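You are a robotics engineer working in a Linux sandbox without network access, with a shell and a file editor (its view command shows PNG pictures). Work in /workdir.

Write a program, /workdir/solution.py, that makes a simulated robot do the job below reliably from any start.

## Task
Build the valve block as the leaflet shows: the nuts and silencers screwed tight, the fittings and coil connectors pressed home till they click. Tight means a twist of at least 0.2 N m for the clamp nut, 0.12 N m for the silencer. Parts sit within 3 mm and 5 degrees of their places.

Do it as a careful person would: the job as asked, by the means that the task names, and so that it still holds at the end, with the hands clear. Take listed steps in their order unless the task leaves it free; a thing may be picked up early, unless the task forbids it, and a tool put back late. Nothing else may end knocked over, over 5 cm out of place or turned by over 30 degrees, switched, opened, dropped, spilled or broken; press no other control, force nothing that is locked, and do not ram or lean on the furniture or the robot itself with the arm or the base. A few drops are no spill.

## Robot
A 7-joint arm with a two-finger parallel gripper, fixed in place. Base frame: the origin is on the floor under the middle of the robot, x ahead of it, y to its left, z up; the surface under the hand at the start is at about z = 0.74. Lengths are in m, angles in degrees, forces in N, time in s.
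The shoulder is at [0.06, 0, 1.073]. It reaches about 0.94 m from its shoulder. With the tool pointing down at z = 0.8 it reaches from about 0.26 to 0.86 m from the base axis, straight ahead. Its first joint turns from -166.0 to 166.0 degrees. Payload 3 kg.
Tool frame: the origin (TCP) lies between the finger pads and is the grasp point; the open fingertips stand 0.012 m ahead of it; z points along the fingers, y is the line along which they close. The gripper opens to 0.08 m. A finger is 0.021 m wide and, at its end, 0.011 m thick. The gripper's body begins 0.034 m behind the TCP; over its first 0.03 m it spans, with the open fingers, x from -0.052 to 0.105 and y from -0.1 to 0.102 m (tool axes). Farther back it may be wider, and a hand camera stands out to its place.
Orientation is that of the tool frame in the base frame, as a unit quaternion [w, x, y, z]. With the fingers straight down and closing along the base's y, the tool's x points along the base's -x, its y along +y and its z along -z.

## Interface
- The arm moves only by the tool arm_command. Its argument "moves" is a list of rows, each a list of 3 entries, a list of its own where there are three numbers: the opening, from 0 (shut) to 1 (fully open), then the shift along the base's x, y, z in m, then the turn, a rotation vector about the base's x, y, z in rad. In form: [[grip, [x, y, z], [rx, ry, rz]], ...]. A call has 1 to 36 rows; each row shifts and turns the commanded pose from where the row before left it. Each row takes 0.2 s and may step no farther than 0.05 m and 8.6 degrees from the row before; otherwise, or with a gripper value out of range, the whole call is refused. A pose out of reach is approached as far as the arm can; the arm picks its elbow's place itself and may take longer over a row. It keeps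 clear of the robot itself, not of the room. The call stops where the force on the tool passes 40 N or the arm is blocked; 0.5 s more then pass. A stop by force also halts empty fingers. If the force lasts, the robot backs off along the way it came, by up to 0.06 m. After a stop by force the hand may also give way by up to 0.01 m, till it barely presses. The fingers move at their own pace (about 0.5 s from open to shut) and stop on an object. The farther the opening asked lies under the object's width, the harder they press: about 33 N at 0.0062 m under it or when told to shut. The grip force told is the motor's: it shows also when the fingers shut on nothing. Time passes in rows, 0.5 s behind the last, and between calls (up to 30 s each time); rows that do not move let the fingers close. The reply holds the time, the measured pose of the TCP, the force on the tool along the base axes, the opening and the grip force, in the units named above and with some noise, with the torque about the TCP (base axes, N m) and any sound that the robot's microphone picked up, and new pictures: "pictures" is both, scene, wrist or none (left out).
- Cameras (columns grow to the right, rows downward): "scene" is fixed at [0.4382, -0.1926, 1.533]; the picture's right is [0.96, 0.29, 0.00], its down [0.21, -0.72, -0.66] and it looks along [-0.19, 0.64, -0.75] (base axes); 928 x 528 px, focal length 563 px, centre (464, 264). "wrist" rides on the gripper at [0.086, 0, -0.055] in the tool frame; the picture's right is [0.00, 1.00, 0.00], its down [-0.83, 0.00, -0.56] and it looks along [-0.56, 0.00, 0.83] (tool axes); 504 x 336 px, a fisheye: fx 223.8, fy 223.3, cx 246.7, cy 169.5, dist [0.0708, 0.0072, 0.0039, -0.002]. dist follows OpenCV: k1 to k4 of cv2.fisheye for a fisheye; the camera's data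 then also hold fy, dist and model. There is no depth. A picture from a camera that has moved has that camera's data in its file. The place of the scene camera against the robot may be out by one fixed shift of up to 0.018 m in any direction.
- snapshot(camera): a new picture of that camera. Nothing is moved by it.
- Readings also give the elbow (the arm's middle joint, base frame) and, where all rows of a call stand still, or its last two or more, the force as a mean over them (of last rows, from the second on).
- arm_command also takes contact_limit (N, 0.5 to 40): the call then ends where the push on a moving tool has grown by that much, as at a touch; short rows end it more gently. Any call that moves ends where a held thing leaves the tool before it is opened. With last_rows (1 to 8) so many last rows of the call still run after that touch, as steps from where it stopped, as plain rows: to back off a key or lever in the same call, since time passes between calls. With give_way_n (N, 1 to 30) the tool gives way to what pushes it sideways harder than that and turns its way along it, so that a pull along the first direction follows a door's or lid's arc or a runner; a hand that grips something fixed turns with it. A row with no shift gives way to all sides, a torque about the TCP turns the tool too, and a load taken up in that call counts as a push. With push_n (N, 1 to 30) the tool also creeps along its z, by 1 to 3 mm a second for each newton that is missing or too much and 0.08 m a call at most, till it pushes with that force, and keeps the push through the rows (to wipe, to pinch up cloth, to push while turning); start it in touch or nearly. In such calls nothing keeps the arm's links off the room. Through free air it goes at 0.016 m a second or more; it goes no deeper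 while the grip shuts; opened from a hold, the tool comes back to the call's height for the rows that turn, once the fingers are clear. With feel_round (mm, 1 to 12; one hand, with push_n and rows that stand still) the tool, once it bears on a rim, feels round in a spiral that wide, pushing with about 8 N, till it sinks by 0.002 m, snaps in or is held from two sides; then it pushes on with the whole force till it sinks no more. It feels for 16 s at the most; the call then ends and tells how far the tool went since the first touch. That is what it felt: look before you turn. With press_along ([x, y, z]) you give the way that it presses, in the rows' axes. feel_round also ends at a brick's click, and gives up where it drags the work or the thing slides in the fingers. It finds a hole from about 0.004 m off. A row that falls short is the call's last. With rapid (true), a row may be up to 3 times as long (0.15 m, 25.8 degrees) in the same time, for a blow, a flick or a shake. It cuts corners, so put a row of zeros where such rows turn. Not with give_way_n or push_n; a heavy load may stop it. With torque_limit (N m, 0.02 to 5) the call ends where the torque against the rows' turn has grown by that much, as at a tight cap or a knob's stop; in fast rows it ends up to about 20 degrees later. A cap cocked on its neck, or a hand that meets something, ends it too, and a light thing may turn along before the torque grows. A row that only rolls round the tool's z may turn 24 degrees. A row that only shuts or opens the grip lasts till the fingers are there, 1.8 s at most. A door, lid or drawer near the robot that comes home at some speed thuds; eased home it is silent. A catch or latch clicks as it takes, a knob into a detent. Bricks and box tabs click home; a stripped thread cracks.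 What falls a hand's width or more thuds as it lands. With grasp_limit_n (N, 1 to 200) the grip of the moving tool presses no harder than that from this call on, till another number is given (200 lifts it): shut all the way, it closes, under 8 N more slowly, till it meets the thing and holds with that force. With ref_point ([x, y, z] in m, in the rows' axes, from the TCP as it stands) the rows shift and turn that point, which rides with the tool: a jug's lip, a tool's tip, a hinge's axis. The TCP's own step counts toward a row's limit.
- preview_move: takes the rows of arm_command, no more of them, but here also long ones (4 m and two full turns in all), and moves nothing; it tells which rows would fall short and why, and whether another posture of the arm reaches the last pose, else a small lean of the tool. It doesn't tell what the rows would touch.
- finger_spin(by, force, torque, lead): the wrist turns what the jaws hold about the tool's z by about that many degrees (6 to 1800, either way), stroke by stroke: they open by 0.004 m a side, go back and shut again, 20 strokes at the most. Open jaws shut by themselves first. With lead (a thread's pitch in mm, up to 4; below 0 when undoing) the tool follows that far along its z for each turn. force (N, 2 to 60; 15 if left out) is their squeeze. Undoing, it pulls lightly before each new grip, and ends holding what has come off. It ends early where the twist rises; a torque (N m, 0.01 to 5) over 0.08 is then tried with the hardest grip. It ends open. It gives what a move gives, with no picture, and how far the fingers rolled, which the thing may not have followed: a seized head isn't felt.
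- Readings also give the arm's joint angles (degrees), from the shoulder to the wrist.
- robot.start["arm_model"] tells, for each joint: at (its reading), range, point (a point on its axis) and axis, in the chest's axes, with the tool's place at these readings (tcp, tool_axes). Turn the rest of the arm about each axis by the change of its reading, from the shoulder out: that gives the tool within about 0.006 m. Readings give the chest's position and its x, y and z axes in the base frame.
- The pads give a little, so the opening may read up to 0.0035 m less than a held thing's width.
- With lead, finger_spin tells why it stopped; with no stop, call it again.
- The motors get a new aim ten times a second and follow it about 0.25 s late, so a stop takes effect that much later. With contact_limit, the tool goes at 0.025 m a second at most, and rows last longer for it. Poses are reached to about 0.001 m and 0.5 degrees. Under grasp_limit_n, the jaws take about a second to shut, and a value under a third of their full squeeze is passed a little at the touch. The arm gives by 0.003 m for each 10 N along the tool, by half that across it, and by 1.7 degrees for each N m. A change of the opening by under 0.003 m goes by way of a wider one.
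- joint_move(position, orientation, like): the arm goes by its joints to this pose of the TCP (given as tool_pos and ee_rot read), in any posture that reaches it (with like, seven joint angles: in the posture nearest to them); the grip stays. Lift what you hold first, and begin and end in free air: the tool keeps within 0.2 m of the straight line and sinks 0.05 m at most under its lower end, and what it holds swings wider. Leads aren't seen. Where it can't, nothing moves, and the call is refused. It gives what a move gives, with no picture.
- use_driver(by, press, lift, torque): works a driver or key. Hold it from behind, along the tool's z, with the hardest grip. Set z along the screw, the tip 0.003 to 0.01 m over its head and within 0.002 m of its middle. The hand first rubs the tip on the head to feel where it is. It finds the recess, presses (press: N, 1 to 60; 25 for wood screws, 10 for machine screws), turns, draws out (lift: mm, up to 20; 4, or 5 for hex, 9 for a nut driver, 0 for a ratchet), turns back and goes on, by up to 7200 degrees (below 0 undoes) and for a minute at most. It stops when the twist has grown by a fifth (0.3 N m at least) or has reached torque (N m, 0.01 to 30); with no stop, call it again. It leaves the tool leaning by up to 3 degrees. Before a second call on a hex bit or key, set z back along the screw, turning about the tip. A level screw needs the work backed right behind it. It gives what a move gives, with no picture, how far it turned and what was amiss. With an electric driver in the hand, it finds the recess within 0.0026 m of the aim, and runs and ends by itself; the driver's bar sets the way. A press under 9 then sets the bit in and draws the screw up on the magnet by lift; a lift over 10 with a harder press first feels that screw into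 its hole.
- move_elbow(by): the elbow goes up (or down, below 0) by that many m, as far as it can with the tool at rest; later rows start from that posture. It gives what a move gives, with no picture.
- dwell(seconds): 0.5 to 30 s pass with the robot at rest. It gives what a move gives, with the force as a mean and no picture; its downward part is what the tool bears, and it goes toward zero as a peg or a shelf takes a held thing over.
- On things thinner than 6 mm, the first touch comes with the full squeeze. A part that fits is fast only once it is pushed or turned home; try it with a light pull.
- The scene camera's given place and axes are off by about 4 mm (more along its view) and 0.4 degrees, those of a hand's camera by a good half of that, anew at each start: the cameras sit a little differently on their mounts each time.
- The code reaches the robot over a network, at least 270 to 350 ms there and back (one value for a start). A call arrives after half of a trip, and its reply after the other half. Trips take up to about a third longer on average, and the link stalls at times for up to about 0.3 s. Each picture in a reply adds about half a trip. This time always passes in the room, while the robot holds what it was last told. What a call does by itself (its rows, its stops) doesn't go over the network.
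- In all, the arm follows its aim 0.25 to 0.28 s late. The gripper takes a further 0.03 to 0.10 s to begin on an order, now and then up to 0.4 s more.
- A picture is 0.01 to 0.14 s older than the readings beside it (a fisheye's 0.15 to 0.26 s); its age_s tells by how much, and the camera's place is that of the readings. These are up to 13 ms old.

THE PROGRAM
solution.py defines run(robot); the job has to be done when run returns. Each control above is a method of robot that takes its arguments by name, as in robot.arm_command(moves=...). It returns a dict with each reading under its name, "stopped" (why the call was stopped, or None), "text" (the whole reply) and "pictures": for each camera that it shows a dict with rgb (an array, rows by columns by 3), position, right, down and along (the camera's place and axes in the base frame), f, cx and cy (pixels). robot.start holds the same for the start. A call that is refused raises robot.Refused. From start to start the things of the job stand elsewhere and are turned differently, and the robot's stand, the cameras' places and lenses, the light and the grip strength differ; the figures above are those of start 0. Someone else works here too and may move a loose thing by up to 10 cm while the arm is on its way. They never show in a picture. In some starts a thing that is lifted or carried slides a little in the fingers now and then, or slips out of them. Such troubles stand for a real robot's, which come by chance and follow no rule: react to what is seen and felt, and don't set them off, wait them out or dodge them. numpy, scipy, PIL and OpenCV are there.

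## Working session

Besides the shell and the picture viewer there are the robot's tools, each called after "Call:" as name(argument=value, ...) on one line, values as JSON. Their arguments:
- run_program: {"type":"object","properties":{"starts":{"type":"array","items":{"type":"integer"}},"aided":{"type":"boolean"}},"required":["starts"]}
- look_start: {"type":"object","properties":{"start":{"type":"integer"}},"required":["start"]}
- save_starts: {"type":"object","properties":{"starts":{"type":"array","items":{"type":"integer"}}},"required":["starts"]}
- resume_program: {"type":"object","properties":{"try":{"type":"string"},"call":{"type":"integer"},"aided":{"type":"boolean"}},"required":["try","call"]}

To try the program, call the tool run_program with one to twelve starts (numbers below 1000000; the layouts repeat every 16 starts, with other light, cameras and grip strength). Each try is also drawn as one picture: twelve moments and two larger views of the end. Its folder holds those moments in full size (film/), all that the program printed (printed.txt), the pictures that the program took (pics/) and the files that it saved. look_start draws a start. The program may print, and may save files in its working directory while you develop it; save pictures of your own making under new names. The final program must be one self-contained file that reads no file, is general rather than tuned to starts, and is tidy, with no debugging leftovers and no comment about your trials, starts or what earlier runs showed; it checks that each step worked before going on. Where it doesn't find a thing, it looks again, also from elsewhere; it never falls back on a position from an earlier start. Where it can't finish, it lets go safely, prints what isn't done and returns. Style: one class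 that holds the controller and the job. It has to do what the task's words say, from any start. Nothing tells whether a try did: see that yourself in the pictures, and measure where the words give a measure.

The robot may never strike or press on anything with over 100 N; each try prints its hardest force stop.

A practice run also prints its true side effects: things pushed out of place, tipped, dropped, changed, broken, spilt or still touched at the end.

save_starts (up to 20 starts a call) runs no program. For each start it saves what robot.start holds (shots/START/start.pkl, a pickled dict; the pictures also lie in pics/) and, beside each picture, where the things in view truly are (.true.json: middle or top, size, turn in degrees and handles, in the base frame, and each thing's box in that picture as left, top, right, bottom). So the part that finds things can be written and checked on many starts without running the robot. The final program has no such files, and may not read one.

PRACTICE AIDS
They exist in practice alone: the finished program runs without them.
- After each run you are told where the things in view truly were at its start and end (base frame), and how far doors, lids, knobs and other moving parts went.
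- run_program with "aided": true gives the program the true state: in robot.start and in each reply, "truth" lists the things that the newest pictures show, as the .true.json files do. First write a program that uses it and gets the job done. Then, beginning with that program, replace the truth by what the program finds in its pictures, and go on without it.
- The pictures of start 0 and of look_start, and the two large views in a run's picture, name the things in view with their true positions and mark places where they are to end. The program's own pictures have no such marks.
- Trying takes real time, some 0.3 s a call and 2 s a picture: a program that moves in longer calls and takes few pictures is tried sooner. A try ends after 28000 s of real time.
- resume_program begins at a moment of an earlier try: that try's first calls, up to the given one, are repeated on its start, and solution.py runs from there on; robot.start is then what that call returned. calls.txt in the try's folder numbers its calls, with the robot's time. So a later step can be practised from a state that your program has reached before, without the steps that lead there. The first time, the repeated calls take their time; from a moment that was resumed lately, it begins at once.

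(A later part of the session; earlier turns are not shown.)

```bash
cd /workdir; cat src/f_arm.py src/g_plan.py
```

```text
# The arm

def tool_pose(reading):
    pose = shift(*np.multiply(reading['tool_pos'], 1000) - TABLE_HEIGHT * Z)
    pose[:3, :3] = Rotation.from_quat(np.roll(reading['ee_rot'], -1)).as_matrix()
    return pose


def make_arm(start):
    """The arm's joints at the start, their useful ranges, and points that enclose its wrist and its column."""
    model = start['arm_model']
    pivots = (np.array(model['point']) + start['chest position']) * 1000 - TABLE_HEIGHT * Z
    axes, limits = unit(np.array(model['axis'])), np.array(model['range'])
    limits[3, 0] = 32  # the elbow is straight well before its limit
    balls = pivots[5], pivots[5] + 75 * axes[5], pivots[6] - 90 * axes[6], pivots[6] - 150 * axes[6]
    return Record(rest=np.array(model['at']), limits=limits, pivots=pivots, axes=axes, tool=tool_pose(start),
                  wrist=np.concatenate([middle + 58 * SIGHTS for middle in balls]),
                  column=[rod('unknown', 115, 0, pivots[0, 2] + 70, *pivots[0, :2])])


def links(arm, joints):
    """How each link has moved since the start, for each set of joint angles."""
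    turns = (joints - arm.rest)[..., None] * arm.axes
    moves = motion(np.concatenate([0 * turns, turns], -1))
    moves[..., :3, 3] = arm.pivots - np.einsum('njab,jb->nja', moves[..., :3, :3], arm.pivots)
    for joint in range(1, 7):
        moves[:, joint] = moves[:, joint - 1] @ moves[:, joint]
    return moves


def solve(arm, tools, joints):
    """Joint angles near the given ones that reach the tool poses, with the third joint kept as it is."""
    joints, free = joints + np.zeros((len(tools), 7)), [0, 1, 3, 4, 5, 6]
    for _ in range(12):
        moves = links(arm, joints)
        reached = moves[:, 6] @ arm.tool
        miss = np.c_[tools[:, :3, 3] - reached[:, :3, 3], 300 * np.radians(spin(reached, tools))]
        if abs(miss).max() < 0.3:
            break
        axes = np.einsum('njab,jb->nja', moves[..., :3, :3], arm.axes)
        pivots = np.einsum('njab,jb->nja', moves[..., :3, :3], arm.pivots) + moves[..., :3, 3]
        effects = np.concatenate([np.cross(axes, reached[:, None, :3, 3] - pivots), 300 * axes], 2)[:, free]
        step = np.linalg.solve(effects @ effects.swapaxes(1, 2) + 100 * np.eye(6), effects @ miss[..., None])[..., 0]
        joints[:, free] += np.degrees(step / np.maximum(1, abs(step).max(1, keepdims=True) / 0.5))
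        joints[:, :6] = joints[:, :6].clip(*arm.limits[:6].T)
    return joints, length(miss) < 1


def strain(arm, joints):
    """A cost that grows toward the joints' limits."""
    margins = np.minimum(joints - arm.limits[:, 0], arm.limits[:, 1] - joints)
    costs = 3 * ((1 - margins / 25).clip(0) ** 2).sum(1) + (joints[:, 4] / 70) ** 2
    return np.where(margins.min(1) > 5, costs + abs(joints[:, 6] - arm.limits[6].mean()) / 300, np.inf)


# Keeping clear

CELL = 1.5
MAX_LEAN = 63
MARGINS = 1.5, 3, 4.5, 7.5, 12
ROOM_COSTS = np.array([np.inf, 12, 4, 1.5, 0.5, 0])


def make_ground(table, obstacles):
    """Height map round the table, grown by each margin, and how much bare table there is round each cell."""
    border = round(150 / CELL)
    frame = shift(table.width / 2 + border * CELL, border * CELL) @ inv(table.pose)
    heights = np.zeros((round(table.depth / CELL) + 2 * border, round(table.width / CELL) + 2 * border), np.float32)
    for solids, pose in obstacles:
        local = frame @ pose
        for body in solids:
            corners = apply(local, body.corners)[:, 1::-1] / CELL
            low, high = np.int32([corners.min(0), corners.max(0) + 2]).clip(0, heights.shape)
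            window = slice(low[0], high[0]), slice(low[1], high[1])
            rows, columns = np.mgrid[window]
            eyes = apply(inv(local), np.dstack([columns * CELL, rows * CELL, np.full(rows.shape, 1000)]))
            heights[window] = np.maximum(heights[window], 1000 - entry(body, eyes, -local[None, 2:3, :3]))
    layers = []
    for margin in MARGINS:
        disc = np.uint8(np.hypot(*np.mgrid[-8:9, -8:9]) < margin / CELL + 0.5)
        layers.append(cv2.dilate(heights + (heights > 0) * np.float32(max(0.6 * margin - 1.5, 0)), disc) + 1.5)
    bare = np.pad(np.uint8(heights == 0)[border:-border, border:-border], border)
    return Record(frame=frame, size=heights.shape, layers=np.reshape(layers, (len(MARGINS), -1)),
                  space=CELL * cv2.distanceTransform(bare, cv2.DIST_L2, 5).ravel())


def cells(ground, poses, points):
    """Map cells and heights of points that are carried to each of the poses."""
    local = np.float32(ground.frame @ poses)
    across, along, height = np.moveaxis(local[..., :3, :3] @ np.float32(points.T) + local[..., :3, 3:], -2, 0)
    rows, columns = np.int32(along / CELL + 0.5), np.int32(across / CELL + 0.5)
    return rows.clip(0, ground.size[0] - 1) * ground.size[1] + columns.clip(0, ground.size[1] - 1), height


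def room(ground, poses, points):
    """For each pose, how many of the margins all the points keep."""
    index, height = cells(ground, poses, points)
    near = np.nonzero(height < ground.layers[-1].take(index))
    kept = np.full(len(poses), len(MARGINS))
    np.minimum.at(kept, near[0], (height[near] > ground.layers[:, index[near]]).sum(0))
    return kept


@lru_cache(64)
def hand_points(narrow, wide):
    """Points on the hand as its fingers go from one opening to another."""
    solids = hand_solids(narrow)[:4] + hand_solids(wide)[:4] + hand_solids(wide)[5:]
    return np.r_[edge_points(solids[:8], 3).points, face_points(solids[:8], 1000).points,
                 edge_points(solids[8:], 6).points, face_points(solids[8:], 2000).points]


def lean_costs(downness, limit):
    lean = np.degrees(np.arccos(downness.clip(-1, 1)))
    return np.where(lean < limit, (lean / 20) ** 2 + 0.6 * (lean > 7), np.inf)


def raised(poses, height):
    return shift(z=(height - poses[..., 2, 3]).clip(0)) @ poses


def postures(arm, ground, tools):
    """The best joint angles for each tool pose, which is to be reached from above, and their costs."""
    wrist = tools[:, :3, 3] - 200 * tools[:, :3, 2] - arm.pivots[0]
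    bearing = np.degrees(np.arctan2(wrist[:, 1], wrist[:, 0]))
    yaw = np.degrees(np.arctan2(-tools[:, 0, 1] - tools[:, 1, 0], tools[:, 1, 1] - tools[:, 0, 0]))
    best, costs, middle = np.zeros((len(tools), 7)), np.full(len(tools), np.inf), arm.limits[6].mean()
    for swivel, bend, penalty in (0, 45, 0), (0, -15, 1), (30, 25, 2.5), (-30, 25, 2.5):
        rows = np.flatnonzero((costs > penalty + 1) & (length(wrist) < 810))
        if not len(rows):
            break
        guess = np.tile([-swivel, 25.0, swivel, 120, 0, bend, 0], (len(rows), 1))
        guess[:, [0, 6]] += np.c_[bearing, bearing - yaw][rows]
        low, reached = solve(arm, tools[rows], guess)
        low[:, 6] = (low[:, 6] - middle + 180) % 360 - 180 + middle
        high, also_reached = solve(arm, raised(tools[rows], 140), low)
        cost = penalty + sum(strain(arm, joints) + ROOM_COSTS[room(ground, links(arm, joints)[:, 5], arm.wrist)]
                             for joints in (low, high)) / 2
        better = reached & also_reached & (abs(high - low).max(1) < 35) & (cost < costs[rows])
        best[rows[better]], costs[rows[better]] = low[better], cost[better]
    return best, costs


def rate(arm, ground, tools, hands, lean=MAX_LEAN):
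    """Costs of tool poses, a row of them for each hand; infinite where it touches or is out of reach."""
    costs = lean_costs(-tools[..., 2, 2], lean)
    for row, poses, points in zip(costs, tools, hands):
        row[row < np.inf] += ROOM_COSTS[room(ground, poses[row < np.inf], points)]
    costs[costs < np.inf] += postures(arm, ground, tools[costs < np.inf])[1]
    return costs


def plan_route(arm, ground, ends, end_joints, lowest, points, hub):
    """Low tool poses and their joint angles, by which the arm can swing from above one end to above the other."""
    wanted = max(room(ground, raised(ends, 500), points).min(), 1)
    heights = [lowest] + [height for height in (60, 80, 100, 115, 130, 150, 180, 220, 280) if height > lowest]
    detours = (), ((0, 0.35),), ((1, 0.35),), ((0, 0.35), (1, 0.35)), ((0, 0.9), (1, 0.9))
    for height, detour in sorted(product(heights, detours), key=lambda way: way[0] + 45 * len(way[1])):
        stops = (0, 0), *detour, (1, 0)
        tools = raised(np.array([shift(*pull * (hub - ends[end, :3, 3])[:2]) @ ends[end] for end, pull in stops]), height)
        joints, reached = solve(arm, tools, end_joints[[end for end, _ in stops]])
        if reached[1:].all() and strain(arm, joints[1:]).max() < np.inf:
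            moves = links(arm, np.concatenate([np.linspace(one, other, 3 + int(abs(other - one).sum() / 2))
                                               for one, other in zip(joints, joints[1:])]))
            path = shift(z=-10) @ moves[:, 6] @ arm.tool
            if (path[:, 2, 3].min() > height - 50 and room(ground, moves[:, 5], arm.wrist).min() > 0
                    and room(ground, path, points).min() >= wanted):
                return tools, joints
    raise RuntimeError('no clear way for the hand')


# Grasps

RELEASE_GAP = 7
STEP = 8  # the turn between two readings of the twist


def handling(holds, symmetry, entry, push, rest=0, lean=33, steady=True, clicks=False, thread=None):
    """How a kind of part is grasped and seated.

    Each hold is a heading of the fingers, a width, the middle of the contact and a cost. The part looks the
    same after a turn by its symmetry. It meets its seat at the entry height and, pushed, sinks to its rest.
    """
    pad_spots = (0, 7, 0), (0, 3, 1), (0, 9.5, 2), (5, 7, 2), (-5, 7, 2), (5, 9.5, 3), (-5, 9.5, 3)
    heading, width, x, y, z, cost, flip, tilt, aside, ahead, off_middle, gap, tight = np.array([
        (*hold, flip, tilt, *spot, *gap) for hold, flip, tilt, spot, gap
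        in product(holds, (0, 180), range(-180, 180, 10), pad_spots, ((16, 0), (9, 2.5)))]).T
    return Record(grasps=down(x, y, z, heading + flip, tilt) @ shift(-aside, 0, -ahead), widths=width,
                  openings=width + gap, costs=cost + off_middle + tight, twins=turn(Z, np.arange(0, 360, symmetry)),
                  entry=entry, push=push, rest=rest, lean=lean, steady=steady, clicks=clicks, thread=thread)


def make_handlings():
    """A thread has the degrees it runs, the tool's height over the seat, the twist needed and the twist aimed at."""
    block = [(0, 56, 0, 0, 15, 0.5)] + [(90, 22, 0, y, 16, 1 + abs(y) / 8) for y in (-12, 0, 12)]
    valve = handling(block + [(0, 20.9, 0, 17.3, 33.5, 0), (90, 20.8, 0, 17.3, 33.5, 2)], 360, 8, 12)
    return {
        'silencer': handling([(0, 24.4, 0, 0, 19, 0)], 15, 7, 4, 3, MAX_LEAN, steady=False,
                             thread=Record(run=1060, height=29, needed=0.12, aim=0.17)),
        'fitting': handling([(0, 14, 0, 0, 19.5, 0), (0, 14, 0, 0, 24, 1)], 15, 9, 10, 0, MAX_LEAN,
                            steady=False, clicks=True),
        'red valve': valve, 'green valve': valve, 'blue valve': valve,
        'blanking block': handling(block, 180, 8, 12),
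        'clamp bar': handling([(0, 16, x, 0, 7, abs(x) / 12) for x in (0, 9, 16, 23, -16, 35, -35, 50, -50)],
                              180, 23, 10, lean=12),
        'nut': handling([(0, 26.8, 0, 0, 8, 0)], 15, 14, 4, 6, MAX_LEAN,
                        thread=Record(run=2100, height=18, needed=0.2, aim=0.29)),
        'connector': handling([(0, 21.6, 0, 0, 12, 0)], 90, 7, 10, clicks=True),
    }


def is_tight(thread, twists):
    """Whether the twist has twice passed its aim, or is as much as the fingers can give before they slip."""
    return (sum(twist > thread.aim for twist in twists) > 1
            or len(twists) > (12 if max(twists, default=0) > 1.2 * thread.needed else 40))


def make_seats():
    """The places on the manifold, with the leaflet's steps that fill them."""
    steps = ([('silencer', *port, 24) for port in SILENCER_PORTS],
             [('fitting', *port, 22) for port in FITTING_PORTS],
             [(name, x, 16, BLOCK_TOP) for name, x in STATIONS.items()],
             [('clamp bar', 0, 10, 57.5)],
             [('nut', *stud, 67.5) for stud in STUDS],
             [('connector', x, 33.3, BLOCK_TOP + 40) for name, x in STATIONS.items() if 'valve' in name])
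    return [Record(name=name, place=shift(*place), step=number, part=None, done=False, turned=0.0, twist=None)
            for number, step in enumerate(steps, 2) for name, *place in step]


def fits_in_hand(part, index):
    """Whether a grasp leaves the part touched by the pads alone."""
    kind = part.kind
    points = hand_points(round(kind.widths[index] + 4), round(kind.openings[index]))
    points = apply(kind.grasps[index], points[length(points) < 130])
    return all((points @ body.planes[:, :3].T + body.planes[:, 3]).max(1).min() > 1.2 for body in part.shape.solids)


def releasing_hand(width):
    return hand_points(round(width), round(width + RELEASE_GAP))


def plan_move(arm, ground, part, pose, goals=None, extras=0.0, lean=MAX_LEAN):
    """The cheapest grasp that works where a part lies and, if there are goals, at one of them."""
    kind, starts = part.kind, pose @ part.kind.twins
    bounds = kind.costs + lean_costs(-kind.grasps[:, :3, 2] @ starts[:, 2, :3].T, MAX_LEAN).min(1)
    if goals is not None:
        bounds += (lean_costs(-kind.grasps[:, :3, 2] @ goals[:, 2, :3].T, lean) + extras).min(1, initial=np.inf)
    best = Record(part=part, cost=np.inf)
    order = np.argsort(bounds)
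    for batch in np.split(order, range(24, len(order), 24)):
        batch = batch[bounds[batch] < best.cost - 0.7]
        if not len(batch):
            break
        hands = [hand_points(round(kind.widths[index]), round(kind.openings[index])) for index in batch]
        tools = starts @ kind.grasps[batch, None]
        picks = rate(arm, ground, tools, hands)
        for failed in part.failures:
            picks += 8 * ((length(tools[..., :3, 3] - failed[:3, 3]) < 8) & (abs(tools[..., :3, 1] @ failed[:3, 1]) > 0.9))
        costs = kind.costs[batch] + picks.min(1)
        fit = np.flatnonzero(costs < best.cost)
        if goals is not None and len(fit):
            hands = [releasing_hand(width) for width in kind.widths[batch[fit]]]
            costs[fit] += (rate(arm, ground, goals @ kind.grasps[batch[fit], None], hands, lean) + extras).min(1)
        for row in np.argsort(costs):
            if costs[row] < best.cost and fits_in_hand(part, batch[row]):
                best = Record(part=part, cost=costs[row], start=starts[picks[row].argmin()],
                              grasp=kind.grasps[batch[row]], width=kind.widths[batch[row]],
                              opening=kind.openings[batch[row]])
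    return best


def parking_places(arm, ground, table, part):
    """Open places on the table for each way a part can rest and head, with costs that favour it upright."""
    across, along = np.meshgrid(np.linspace(-0.4, 0.4, 21) * table.width, np.arange(40, 0.7 * table.depth, 25))
    spots = (table.pose @ shift(across.T, along.T)).reshape(3, -1, 4, 4)
    awkward = ((length(spots[..., :2, 3] - arm.pivots[0, :2]) - 520) / 120) ** 2
    outline = part.shape.edges.points[::len(part.shape.edges.points) // 40]
    places, costs = [], []
    for rest, yaw in product(part.shape.rests, range(0, 360, 30)):
        poses = spots @ turn(Z, yaw) @ rest
        space = ground.space[cells(ground, poses, outline)[0]].min(-1)
        crowding = np.where(space > 10, 250 / (space + 1), np.inf) + awkward
        places += list(poses[range(3), crowding.argmin(1)])
        costs += list(crowding.min(1) + 25 * (1 - rest[2, 2]) + 40 * (rest[2, 2] > 0.9 and not part.kind.steady))
    return np.array(places), np.array(costs)
```

```bash
cd /workdir; sed -n 1,340p src/h_job.py
```

```text
class ValveBlockJob:
    """The controller and the job. A RuntimeError stands for a mishap, after which the table is looked over anew."""

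    def __init__(self, robot):
        self.robot, self.now = robot, robot.start
        self.aim, self.opening = self.tool, 1000 * self.now['width']
        self.arm = make_arm(robot.start)
        self.chance = np.random.default_rng(0)
        self.mount, self.table, self.voids = np.eye(4), None, []
        self.held, self.grasp, self.first_grasp = None, None, None
        self.width, self.clicked = 0.0, False
        self.seats, self.step = make_seats(), 1
        kinds = make_handlings()
        self.things = [Record(name=name, shape=shape, kind=kinds.get(name), pose=None, seat=None, failures=[])
                       for name, shape in make_shapes().items()
                       for _ in range(max(1, sum(seat.name == name for seat in self.seats)))]
        self.leaflet, self.manifold = self.things[:2]

    # Moving

    @property
    def tool(self):
        return tool_pose(self.now)

    @property
    def joints(self):
        return np.array(self.now['joint angles'])

    def call(self, control, **arguments):
        """Works a control and returns why it stopped, if it did."""
        try:
            self.now = getattr(self.robot, control)(**arguments)
        except self.robot.Refused as refusal:
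            raise RuntimeError(f'{control} was refused: {refusal}') from refusal
        heard = str(self.now.get('heard'))
        self.clicked = (self.clicked or 'snap' in heard or 'click' in heard) and 'pop' not in heard
        if self.held and 1000 * self.now['width'] < self.width - 6:
            part, self.held, self.aim = self.held, None, self.tool
            raise RuntimeError(f'the {part.name} slipped out of the fingers')
        return self.now['stopped']

    def glide(self, goal, speed=120.0, turning=40.0, least_rows=1, **limits):
        """Moves the tool along a straight line and returns whether one of the given limits stopped it."""
        way, swing = goal[:3, 3] - self.aim[:3, 3], spin(self.aim, goal)
        rows = max(least_rows, int(np.ceil(max(length(way) / speed, length(swing) / turning) / 0.2)))
        row = [min(self.opening / 80, 1.0), (way / rows / 1000).tolist(), np.radians(swing / rows).tolist()]
        for first in range(0, rows, 36):
            stopped = self.call('arm_command', moves=[row] * min(36, rows - first), **limits)
            if stopped:
                break
        lag = self.tool[:3, 3] - goal[:3, 3]
        if 'push_n' in limits:
            self.aim = self.tool if stopped else shift(z=lag[2] - GIVE * self.now['force'][2]) @ goal
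        elif stopped and 'contact_limit' in limits:
            share = 1 + way @ lag / (way @ way + 1e-6)
            self.aim = stepped(self.aim, share * way, np.clip(share, 0, 1) * swing)
        elif stopped or length(lag) > 15:
            self.aim = self.tool
            raise RuntimeError(stopped or 'the arm fell short')
        else:
            self.aim = goal
        return bool(stopped)

    def creep(self, goal, speed=25.0, force=4.0):
        """Moves the tool gently where nothing should be in the way."""
        if self.glide(goal, speed, contact_limit=force) and length(self.aim[:3, 3] - goal[:3, 3]) > 2:
            raise RuntimeError('the hand met something')

    def grip(self, opening):
        self.opening = opening
        self.glide(self.aim)

    def swing(self, goal, joints):
        position = (goal[:3, 3] + TABLE_HEIGHT * Z) / 1000
        orientation = np.roll(Rotation.from_matrix(goal[:3, :3]).as_quat(), 1)
        stopped = self.call('joint_move', position=position.tolist(), orientation=orientation.tolist(),
                            like=joints.tolist())
        self.aim = self.tool if stopped else goal
        if stopped:
            raise RuntimeError(stopped)

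    def go(self, goal, above=0.0, opening=None):
        """Takes the hand up, across and down to a height above a goal, clear of all that is known."""
        if self.held:
            points = np.r_[releasing_hand(self.width), apply(inv(self.grasp), self.held.shape.edges.points)]
        else:
            points = hand_points(round(self.opening), round(self.opening))
        ground, stop = self.ground(), shift(z=above) @ goal
        joints, costs = postures(self.arm, ground, goal[None])
        if costs[0] == np.inf:
            raise RuntimeError('a goal is out of reach')
        tools, joints = plan_route(self.arm, ground, np.array([self.aim, goal]), np.r_[[self.joints], joints],
                                   max(self.aim[2, 3], stop[2, 3]), points, apply(self.table.pose, 100 * Y))
        if tools[0, 2, 3] > self.aim[2, 3] + 1:
            self.glide(tools[0])
        for tool, posture in zip(tools[1:], joints[1:]):
            self.swing(tool, posture)
        if opening not in (None, self.opening) or self.aim[2, 3] > stop[2, 3] + 1:
            self.opening = self.opening if opening is None else opening
            self.glide(stop, 80)

    def feel(self):
        """The mean upward force on the tool."""
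        self.call('dwell', seconds=1)
        return self.now['force'][2]

    def push(self, force, **feeling):
        """Presses down till the force is borne or a click is heard."""
        for _ in range(4):
            stopped = self.glide(self.aim, least_rows=6, push_n=force, press_along=[0, 0, -1], **feeling)
            if stopped or self.clicked or self.now['force'][2] > 0.6 * force:
                return

    def roll(self, degrees, way=np.zeros(3), pace=23, **limits):
        """Rolls the tool about its own axis, by the pace in each row, and returns how far it got."""
        rows, before, swing = int(abs(degrees) // pace) + 1, self.tool, self.aim[:3, 2] * degrees
        row = [self.opening / 80, (way / rows / 1000).tolist(), np.radians(swing / rows).tolist()]
        if self.call('arm_command', moves=[row] * rows, **limits):
            self.aim = self.tool
            if not limits:
                raise RuntimeError(self.now['stopped'])
            return (spin(self.tool, before)[2] + 10) % 360 - 10
        self.aim = stepped(self.aim, way, swing)
        if 'push_n' in limits:
            self.aim[2, 3] = self.tool[2, 3] - GIVE * limits['push_n']
        return degrees

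    def ease_off(self):
        if self.now['force'][2] > 2:
            self.glide(shift(z=GIVE * self.now['force'][2]) @ self.aim, 10)

    def let_go(self):
        """Takes the push off, opens the fingers a little and draws them up clear."""
        self.held = None
        self.ease_off()
        self.grip(self.width + RELEASE_GAP)
        self.glide(shift(z=25) @ self.aim, 30)

    # Knowing where things are

    def scenery(self, *left_out):
        """Solids and pose of each thing whose place is known."""
        for thing in self.things:
            if thing.seat:
                thing.pose = self.manifold.pose @ thing.seat.place
        if self.held:
            self.held.pose = self.tool @ inv(self.grasp)
        return [(thing.shape.solids, thing.pose) for thing in self.things
                if thing.pose is not None and not any(thing is other for other in left_out)]

    def ground(self, *left_out, step=0):
        """The map of what the hand must keep clear of, with the seats up to a step of the leaflet filled."""
        solids = {thing.name: thing.shape.solids for thing in self.things}
        coming = [(solids[seat.name], self.manifold.pose @ seat.place) for seat in self.seats
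                  if seat.step <= step and not seat.part]
        room_itself = [(self.table.walls, self.table.pose), (self.arm.column, np.eye(4))]
        return make_ground(self.table, room_itself + self.scenery(self.held, *left_out) + coming)

    def loose_parts(self):
        return [thing for thing in self.things if thing.kind and not thing.seat and thing.pose is not None]

    def expect(self, views, *left_out):
        for view in views:
            expect(view, [(self.table.solids, self.table.pose)] + self.scenery(*left_out))

    def look(self):
        view = make_view(self.robot.snapshot(camera='wrist')['pictures']['wrist'], self.mount)
        view.masks = [(hand_solids(round(1000 * self.now['width']))[:5], self.tool)]
        self.expect([view])
        read_colours(view, view.expected == SHADE['table'])
        return view

    def look_from(self, tools):
        """Views from those of the tool poses that can be reached."""
        ground, hand = self.ground(), hand_points(80, 80)
        costs = rate(self.arm, ground, np.array([tools]), [hand])[0]
        views = []
        for tool in np.array(tools)[costs < 10]:
            self.go(tool)
            views.append(self.look())
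        return views

    def look_round(self, part, views):
        """Adds close views of a part from other sides."""
        middle = apply(part.pose, part.shape.middle)
        tools = down(*middle, np.arange(0, 360, 20), [[0], [20], [40]]).reshape(-1, 4, 4) @ shift(z=-100)
        eyes = apply(tools, apply(inv(self.tool), views[-1].pose[:3, 3]))
        costs = rate(self.arm, self.ground(), tools[None], [hand_points(80, 80)])[0]
        costs += length(spin(self.aim, tools)) / 40
        for solids, pose in self.scenery(part):
            costs += 10 * ~in_sight(solids, apply(inv(pose), np.tile(middle, (len(eyes), 1))), apply(inv(pose), eyes))
        for _ in range(2):
            costs += 20 * (1 - length(eyes - views[-1].pose[:3, 3]) / 110).clip(0)
            views += self.look_from([tools[costs.argmin()]])

    def refit(self, thing, views, reach=1.5):
        """Corrects a thing's place on the table, and returns whether the views bear it out."""
        self.expect(views, thing)
        spread = slides(thing.shape, reach) * [1, 1, 0, 0, 0, 1]
        match = settle(thing.shape, thing.pose[None], views, spread, self.chance)
        if match.quality > thing.shape.doubt and match.seen > 0.15:
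            thing.pose = untwisted(thing.shape, match.pose, thing.pose)
            return True
        return False

    def refit_manifold(self, view):
        """Follows the manifold as it creeps, by its own edges and those of the parts that are done."""
        done = [seat for seat in self.seats if seat.done]
        solids = self.manifold.shape.solids + [solid(body.colour, apply(seat.place, body.corners))
                                               for seat in done for body in seat.part.shape.solids]
        block = Record(solids=solids, edges=edge_points(solids, 3), middle=self.manifold.shape.middle)
        for reach in 0, 3:
            if reach and not self.refit(self.manifold, [view], reach):
                raise RuntimeError('the manifold is not where it was')
            self.expect([view], self.manifold, *(seat.part for seat in done))
            self.manifold.pose, _, share = align(block, self.manifold.pose, [view], (1.5, 1.5, 0, 0, 0, 0.6),
                                                 spans=(6, 4, 3, 2, 1.5))
            if share > 0.52:
                return

    def refit_held(self, view, trusted=True):
        """Corrects the grasp by how the held part is seen: much as it was taken, or slid between the fingers."""
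        part, taken = self.held, self.tool @ inv(self.first_grasp)
        self.expect([view], part)
        snug, slid = (settle(part.shape, taken[None], [view], np.array(spread), self.chance, self.tool)
                      for spread in ((0.4, 0.2, 1.5, 0.2, 0.5, 0.2), (2, 0.3, 4, 0.5, 7, 0.5)))
        has_slid = slid.quality > max((1.2 if trusted else 1) * snug.quality, part.shape.doubt)
        self.grasp = inv(untwisted(part.shape, (slid if has_slid else snug).pose, taken)) @ self.tool
        if has_slid:
            self.first_grasp = self.grasp

    def find(self, thing, views):
        """Searches the views for a thing, on the table or lying loose in a seat, and enters it in them."""
        matches = search(thing.shape, views, self.table, self.scenery(thing) + self.voids, self.chance)
        matches += [self.in_seat(thing.shape, seat, views, thing.kind.rest)
                    for seat in self.open_seats(thing) if seat.step <= self.step]
        matches = [match for match in matches if match.quality > thing.shape.doubt and match.seen > 0.3]
        if matches:
            thing.pose = max(matches, key=lambda match: match.merit).pose
            for view in views:
                paint(view, thing.shape.solids, thing.pose)

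    def find_manifold(self, views):
        """Searches the views for the manifold, whatever is seated on it."""
        block = self.manifold, *(seat.part for seat in self.seats)
        self.expect(views, *block)
        matches = search(self.manifold.shape, views, self.table, self.scenery(*block), self.chance)
        best = max(matches, key=lambda match: match.merit, default=None)
        if best and best.quality > 0.7 * self.manifold.shape.doubt:
            self.manifold.pose = best.pose

    def overview(self, spread=0.0):
        """Views of the whole table; with a spread, from places and directions that differ at random."""
        places = [(0, 115, 90), (-0.24, 115, 90), (-0.21, 245, 115), (0.28, 245, 70), (0.24, 115, 90)]
        places = places + spread * self.chance.uniform(-1, 1, (5, 3)) * (0.17, 70, 60)
        return self.look_from([self.table.pose @ down(x * self.table.width, y, 215, yaw) for x, y, yaw in places])

    def survey(self, views):
        """Finds everything afresh, and looks again from elsewhere while something is missing."""
        for _ in range(3):
            moved = not self.refit(self.manifold, views)
            for thing in self.things[2:]:
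                if not thing.seat and thing is not self.held:
                    thing.pose = None
            if moved:
                self.find_manifold(views)
            self.expect(views)
            for thing in self.things:
                if thing.pose is None:
                    self.find(thing, views)
            if all(thing.pose is not None for thing in self.things):
                break
            views, self.voids = views[-5:] + self.overview(1.0), []
        self.voids = []

    def come_over_table(self):
        """Finds the table in the scene camera's picture and brings the arm over it with the elbow on top."""
        view = make_view(self.robot.snapshot(camera='scene')['pictures']['scene'])
        self.table = find_table([view], [pale_blue(view)], self.arm.pivots[0])
        goal = apply(self.table.pose, np.array([0, 115, 280]))
        for _ in range(6):
            roll = 0 if abs(self.joints[2]) < 60 else self.arm.limits[6].mean() - self.joints[6]
            try:
                self.glide(shift(*goal - self.aim[:3, 3]) @ self.aim @ turn(Z, np.clip(roll, -60, 60)))
            except RuntimeError:
                self.aim = self.tool
            if length(goal - self.aim[:3, 3]) < 20 and abs(self.joints[2]) < 60:
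                return
            self.call('move_elbow', by=0.3)
        raise RuntimeError('the arm does not come over the table')

    def get_bearings(self):
        """Finds the manifold, calibrates the hand's camera on it, then measures the table and finds the parts."""
        views = []
        for attempt in range(4):
            views = self.overview(min(attempt, 1))
            self.leaflet.pose = None
            self.expect(views)
            self.find(self.leaflet, views)
            self.find(self.manifold, views)
            if self.manifold.pose is not None:
                break
        else:
            raise RuntimeError('the manifold is not in sight')
        x, y = self.manifold.pose[:2, 3] - self.arm.pivots[0, :2]
        frame = shift(*self.manifold.pose[:3, 3]) @ turn(Z, np.degrees(np.arctan2(y, x)))
        close = self.look_from([frame @ down(*place) for place in (
            (0, -30, 120, -85), (30, 0, 120, 0), (60, 0, 130, 0, -25), (-30, 0, 130, 0, 25), (0, 30, 120, 85))])
        self.expect(views + close, self.manifold)
        self.manifold.pose, self.mount, share = align(
            self.manifold.shape, self.manifold.pose, views + close, (10, 10, 0, 0, 0, 2),
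            spans=(12, 8, 6, 4, 3, 2, 1.5, 1.5), mount=(4, 4, 4, 0.5, 0.5, 0.5))
        if share < 0.5:
            raise RuntimeError('the views of the manifold do not agree')
        for view in views:
            view.pose = view.given @ self.mount
        masks = [(view.fit[SHADE['table']].reshape(view.rim.shape) > 0.6) & (view.depth > 150) for view in views]
        self.table = find_table(views, masks, self.arm.pivots[0])
        self.refit(self.leaflet, views, 5)
        self.survey(views)

    def inspect(self, part, tool, opening):
        """Looks closely at how a part lies."""
        self.go(tool, max(100 - tool[2, 3], 60), opening)
        views = [self.look()]
        self.expect(views, part)
        match = identify(part.shape, part.pose, views, self.chance)
        if not stands(match.pose) or not stands(part.pose):
            self.look_round(part, views)
            self.expect(views, part)
            match = identify(part.shape, part.pose, views, self.chance)
        if match.quality < part.shape.doubt or match.seen < 0.4:
            self.voids.append((part.shape.solids, part.pose))
            raise RuntimeError(f'the {part.name} is not where it was')
        part.pose = match.pose

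    # Choosing what to do
```

```bash
cd /workdir; sed -n 340,660p src/h_job.py
```

```text
    def open_seats(self, part):
        return [seat for seat in self.seats if seat.name == part.name and not seat.part]

    def seat_poses(self, part):
        places = np.array([seat.place for seat in self.open_seats(part)])
        return (self.manifold.pose @ places[:, None] @ part.kind.twins).reshape(-1, 4, 4)

    def plan_seating(self, part, pose, ground):
        plan = plan_move(self.arm, ground, part, pose, self.seat_poses(part), lean=part.kind.lean)
        plan.seats = True
        return plan

    def plan_parking(self, part, ground):
        plan = plan_move(self.arm, ground, part, part.pose, *parking_places(self.arm, ground, self.table, part))
        plan.seats, plan.cost = False, plan.cost + 12
        return plan

    def plan(self, part, *left_out):
        """How to take a part: straight to its seat if it is due and that goes well, else to an open place."""
        ground, plans = self.ground(part, *left_out), []
        if self.open_seats(part)[0].step == self.step:
            plans.append(self.plan_seating(part, part.pose, ground))
        if not plans or plans[0].cost > 22:
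            plans.append(self.plan_parking(part, ground))
        return min(plans, key=lambda plan: plan.cost)

    def will_be_shut_in(self, part):
        """Whether the parts of the present step, once seated, would keep the hand from a later one."""
        if self.open_seats(part)[0].step <= self.step or length(part.pose[:2, 3] - self.manifold.pose[:2, 3]) > 260:
            return False
        ground = self.ground(*self.loose_parts(), step=self.step)
        return plan_move(self.arm, ground, part, part.pose).cost > 14

    def choose(self):
        """The part to move next: the easiest that is due, or else a neighbour that is in the way of one."""
        due = [part for part in self.loose_parts() if self.open_seats(part)[0].step == self.step]
        if not due:
            raise RuntimeError('a part is missing')
        best = min((self.plan(part) for part in due), key=lambda plan: plan.cost)
        if best.cost < np.inf:
            return best
        for part, other in product(due, self.loose_parts()):
            near = length(apply(part.pose, part.shape.corners) - other.pose[:3, 3]).min() < 130
            if near and other is not part and self.plan(part, other).cost < np.inf:
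                plan = self.plan(other)
                if plan.cost < np.inf:
                    return plan
        raise RuntimeError(f'no way to take hold of the {due[0].name}')

    # Handling parts

    def take(self, part, grasp):
        self.held, self.grasp, self.first_grasp = part, grasp, grasp

    def pick(self, plan):
        """Takes a part as planned, aiming by a last picture."""
        part = plan.part
        self.go(plan.start @ plan.grasp, 30, plan.opening)
        part.pose = plan.start
        if not self.refit(part, [self.look()]) or length(part.pose[:3, 3] - plan.start[:3, 3]) > 6:
            raise RuntimeError(f'the {part.name} is not where it was')
        goal, self.width = part.pose @ plan.grasp, plan.width
        part.failures.append(goal)
        self.glide(shift(z=24) @ goal, 25)
        self.creep(goal)
        self.grip(0)
        if not -4.5 < 1000 * self.now['width'] - plan.width < 2:
            self.grip(plan.opening)
            raise RuntimeError(f'the fingers did not close squarely on the {part.name}')
        error = inv(goal) @ self.tool
        self.take(part, plan.grasp @ shift(error[0, 3], 0, error[2, 3]))
        if self.glide(shift(z=12) @ self.aim, 25, contact_limit=10):
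            for seat in self.open_seats(part):
                if length((self.manifold.pose @ seat.place - part.pose)[:3, 3]) < 3 + part.kind.rest:
                    return self.leave_in(seat)
            self.let_go()
            raise RuntimeError(f'the {part.name} is caught')
        part.failures.pop()

    def park(self):
        """Sets the held part down at an open place from which it can be taken well."""
        part, ground = self.held, self.ground()
        places, costs = parking_places(self.arm, ground, self.table, part)
        costs += rate(self.arm, ground, (places @ self.grasp)[None], [releasing_hand(self.width)])[0]
        later, options = self.ground(step=self.open_seats(part)[0].step - 1), []
        for index in np.argsort(costs)[:10]:
            if costs[index] < min(options, default=(np.inf,))[0] - 6:
                options.append((costs[index] + min(self.plan_seating(part, places[index], later).cost, 30), index))
        if not options:
            raise RuntimeError(f'no place to set the {part.name} down')
        place = places[min(options)[1]]
        self.go(place @ self.grasp, 20)
        self.refit_held(self.look())
        self.glide(shift(z=6) @ place @ self.grasp, 25, contact_limit=3)
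        self.glide(shift(z=-3) @ place @ self.grasp, 6, contact_limit=2)
        self.let_go()
        part.pose = place

    def holds_fast(self):
        """Tries what is between the fingers with a light pull."""
        before = self.aim
        self.glide(shift(z=GIVE * self.feel() + 1.8) @ self.aim, 5)
        fast = self.feel() < -2.5
        self.glide(before, 5)
        return fast

    def press_home(self, target):
        """Lowers the held part into its seat and presses it; returns whether it went in."""
        kind, self.clicked = self.held.kind, False
        sunk = target[2, 3] + kind.rest + min(4, (kind.entry - kind.rest) / 2)
        if not self.glide(shift(z=kind.entry + 3) @ target, 15, contact_limit=4):
            self.glide(shift(z=-3) @ target, 10, contact_limit=4)
        self.push(kind.push)
        if self.tool[2, 3] > sunk and not self.clicked:
            self.push(kind.push, feel_round=3)
            self.push(kind.push)
        if self.tool[2, 3] < sunk and kind.clicks and not self.clicked:
            self.push(1.8 * kind.push)
            return self.clicked or self.holds_fast()
        return self.clicked or self.tool[2, 3] < sunk

    def leave_in(self, seat):
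        """Lets go of the held part in a seat and looks whether it stays there."""
        part = self.held
        seat.part, seat.done, part.seat = part, not part.kind.thread, seat
        self.let_go()
        if seat.done:
            self.check_seated([seat], [self.look()])

    def insert(self):
        """Carries the held part to a seat and presses it in."""
        part, poses = self.held, self.seat_poses(self.held)
        costs = rate(self.arm, self.ground(), (poses @ self.grasp)[None], [releasing_hand(self.width)])[0]
        if costs.min() == np.inf:
            return self.park()
        seat = self.open_seats(part)[costs.argmin() // len(part.kind.twins)]
        place = inv(self.manifold.pose) @ poses[costs.argmin()]
        self.go(self.manifold.pose @ place @ self.grasp, max(95 - place[2, 3], 35))
        for attempt in range(4):
            view = self.look()
            self.refit_manifold(view)
            self.refit_held(view, trusted=attempt < 2)
            target = self.manifold.pose @ place @ self.grasp
            if attempt and self.press_home(target):
                return self.leave_in(seat)
            clear = shift(z=part.kind.entry + 14) @ target
            self.ease_off()
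            if not attempt:
                self.glide(clear, 40, 20)
            elif self.glide(raised(self.aim, clear[2, 3]), 20, contact_limit=10):
                return self.leave_in(seat)
        self.park()
        raise RuntimeError(f'the {part.name} does not go in')

    def in_seat(self, shape, seat, views, slack):
        """How well the views show a part in a seat, or raised by up to some slack."""
        poses = shift(z=np.linspace(0, slack, 3)) @ self.manifold.pose @ seat.place
        return settle(shape, poses, views, np.r_[0.5, 0.5, 0.7, 0, 0, 0.5], self.chance)

    def vacate(self, seat):
        seat.part.seat = None
        seat.part, seat.done = None, False

    def check_seated(self, seats, views):
        """Frees a seat whose part is not seen in it."""
        for seat in seats:
            part = seat.part
            self.expect(views, part)
            match = self.in_seat(part.shape, seat, views, 0 if seat.done else part.kind.rest)
            if match.seen > 0.45 and match.quality < 0.45 * part.shape.doubt:
                self.vacate(seat)
                raise RuntimeError(f'the {seat.name} is not in its seat')

    def screwing_arc(self, seat, width):
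        """The tool pose from which the hand can roll farthest round a seat, and how far that is."""
        over = self.manifold.pose @ seat.place @ down(0, 0, seat.part.kind.thread.height, 0)
        ground, tools = self.ground(seat.part), over @ turn(Z, [0, 120, 240])
        joints, costs = postures(self.arm, ground, tools)
        off_middle = joints[costs.argmin(), 6] - self.arm.limits[6].mean()
        tools = tools[costs.argmin()] @ turn(Z, np.arange(-140, 141, 4) - off_middle)
        ends = np.flatnonzero(np.diff(np.r_[0, room(ground, tools, releasing_hand(width)) > 1, 0])).reshape(-1, 2)
        if not len(ends):
            raise RuntimeError(f'no room to turn the {seat.name}')
        first, beyond = max(ends, key=np.ptp)
        spare = max(beyond - first - 60, 0) // 2
        return tools[first + spare], 4 * (beyond - first - 1 - 2 * spare)

    def tighten(self, thread, arc, twists):
        """Turns on in small steps, noting the twist after each, while it is there but not yet enough."""
        rolled = 0
        while rolled + STEP < arc and not is_tight(thread, twists):
            yielding = (0.12 * np.multiply(self.now['force'], (1, 1, 2))).clip(-0.6, 0.6)
            rolled += self.roll(STEP, yielding, pace=3)
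            twists.append(self.now['torque'][2])
            if len(twists) > 4 and max(twists[-5:]) < 0.075:
                twists.clear()
                break
        return rolled

    def stroke(self, thread, span, twists):
        """One turn of the hand: briskly while the part runs freely, in steps once it has seated."""
        rolled = 0
        for _ in range(4):
            if not twists and rolled + STEP < span:
                rolled += self.roll(span - rolled, pace=16, push_n=3, torque_limit=0.6 * thread.needed + 0.02)
            rolled += self.tighten(thread, span - rolled, twists)
        return rolled

    def unscrew(self, seat, start, span):
        """Turns a part back to the start of its thread."""
        for _ in range(int(seat.turned // span) + 2):
            self.grip(self.width + RELEASE_GAP)
            self.roll(span, start[:3, 3] - self.aim[:3, 3])
            self.grip(0)
            self.roll(-span, pace=16)
        seat.turned = 0.0

    def screw(self, seat):
        """Turns a part stroke by stroke till it is tight."""
        part, thread, self.width = seat.part, seat.part.kind.thread, seat.part.kind.widths[0]
        self.go(self.screwing_arc(seat, self.width)[0], 30, self.width + 12)
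        view = self.look()
        self.refit_manifold(view)
        self.check_seated([seat], [view])
        start, span = self.screwing_arc(seat, self.width)
        self.creep(start)
        twists, backed_off = [], False
        for _ in range(int(1.5 * thread.run / span) + 8):
            self.grip(0)
            if not -4.5 < 1000 * self.now['width'] - self.width < 2:
                self.let_go()
                raise RuntimeError(f'the fingers did not close squarely on the {seat.name}')
            rolled = self.stroke(thread, span, twists)
            seat.turned += rolled
            if is_tight(thread, twists) and (backed_off or seat.turned > 0.5 * thread.run):
                seat.done, seat.twist = True, max(twists)
                return self.let_go()
            self.grip(self.width + RELEASE_GAP)
            self.roll(-rolled, start[:3, 3] - self.aim[:3, 3])
            if is_tight(thread, twists):
                self.unscrew(seat, start, span)
                twists, backed_off = [], True
        self.grip(0)
        if self.holds_fast():
            self.let_go()
        else:
            self.vacate(seat)
            self.take(part, inv(shift(z=part.kind.rest) @ part.pose) @ self.tool)
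        raise RuntimeError(f'the {seat.name} does not come tight')

    # The job

    def move(self, plan):
        """Inspects a part, plans again by what is seen, and takes it up."""
        part = plan.part
        self.inspect(part, plan.start @ plan.grasp, plan.opening)
        plan = self.plan(part)
        if plan.cost < np.inf:
            self.pick(plan)
        if self.held:
            self.insert() if plan.seats else self.park()

    def advance(self):
        """Does the next piece of work."""
        waiting = [seat for seat in self.seats if not seat.done]
        loose = [seat for seat in waiting if seat.part]
        if self.held:
            self.insert() if self.open_seats(self.held)[0].step == self.step else self.park()
        elif loose:
            self.screw(loose[0])
        elif waiting[0].step != self.step:
            self.step = waiting[0].step
            for part in self.loose_parts():
                if self.will_be_shut_in(part):
                    plan = self.plan(part)
                    if plan.cost < np.inf:
                        self.move(plan)
        else:
            self.move(self.choose())

    def build(self):
        self.come_over_table()
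        self.get_bearings()
        mishaps, confused = 0, False
        for _ in range(80):
            try:
                if confused:
                    self.glide(shift(z=20) @ self.aim, 30)
                    self.survey(self.overview(0.3))
                    confused = False
                if all(seat.done for seat in self.seats):
                    return
                self.advance()
            except RuntimeError as mishap:
                print(f'{mishap}; looking again')
                mishaps, confused = mishaps + 1, True
                if mishaps > 10:
                    raise

    def finish(self):
        """Builds the block, leaves the hand empty and clear, and tells what is not done."""
        try:
            self.build()
        except RuntimeError as mishap:
            print(f'Giving up: {mishap}')
        try:
            if self.held:
                self.park()
            self.glide(raised(self.aim, 180))
        except RuntimeError as mishap:
            print(f'While drawing back: {mishap}')
        missing = [seat.name for seat in self.seats if not seat.done]
        print('Not done: ' + ', '.join(missing) if missing else 'The valve block is built.')


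def run(robot):
    ValveBlockJob(robot).finish()
```

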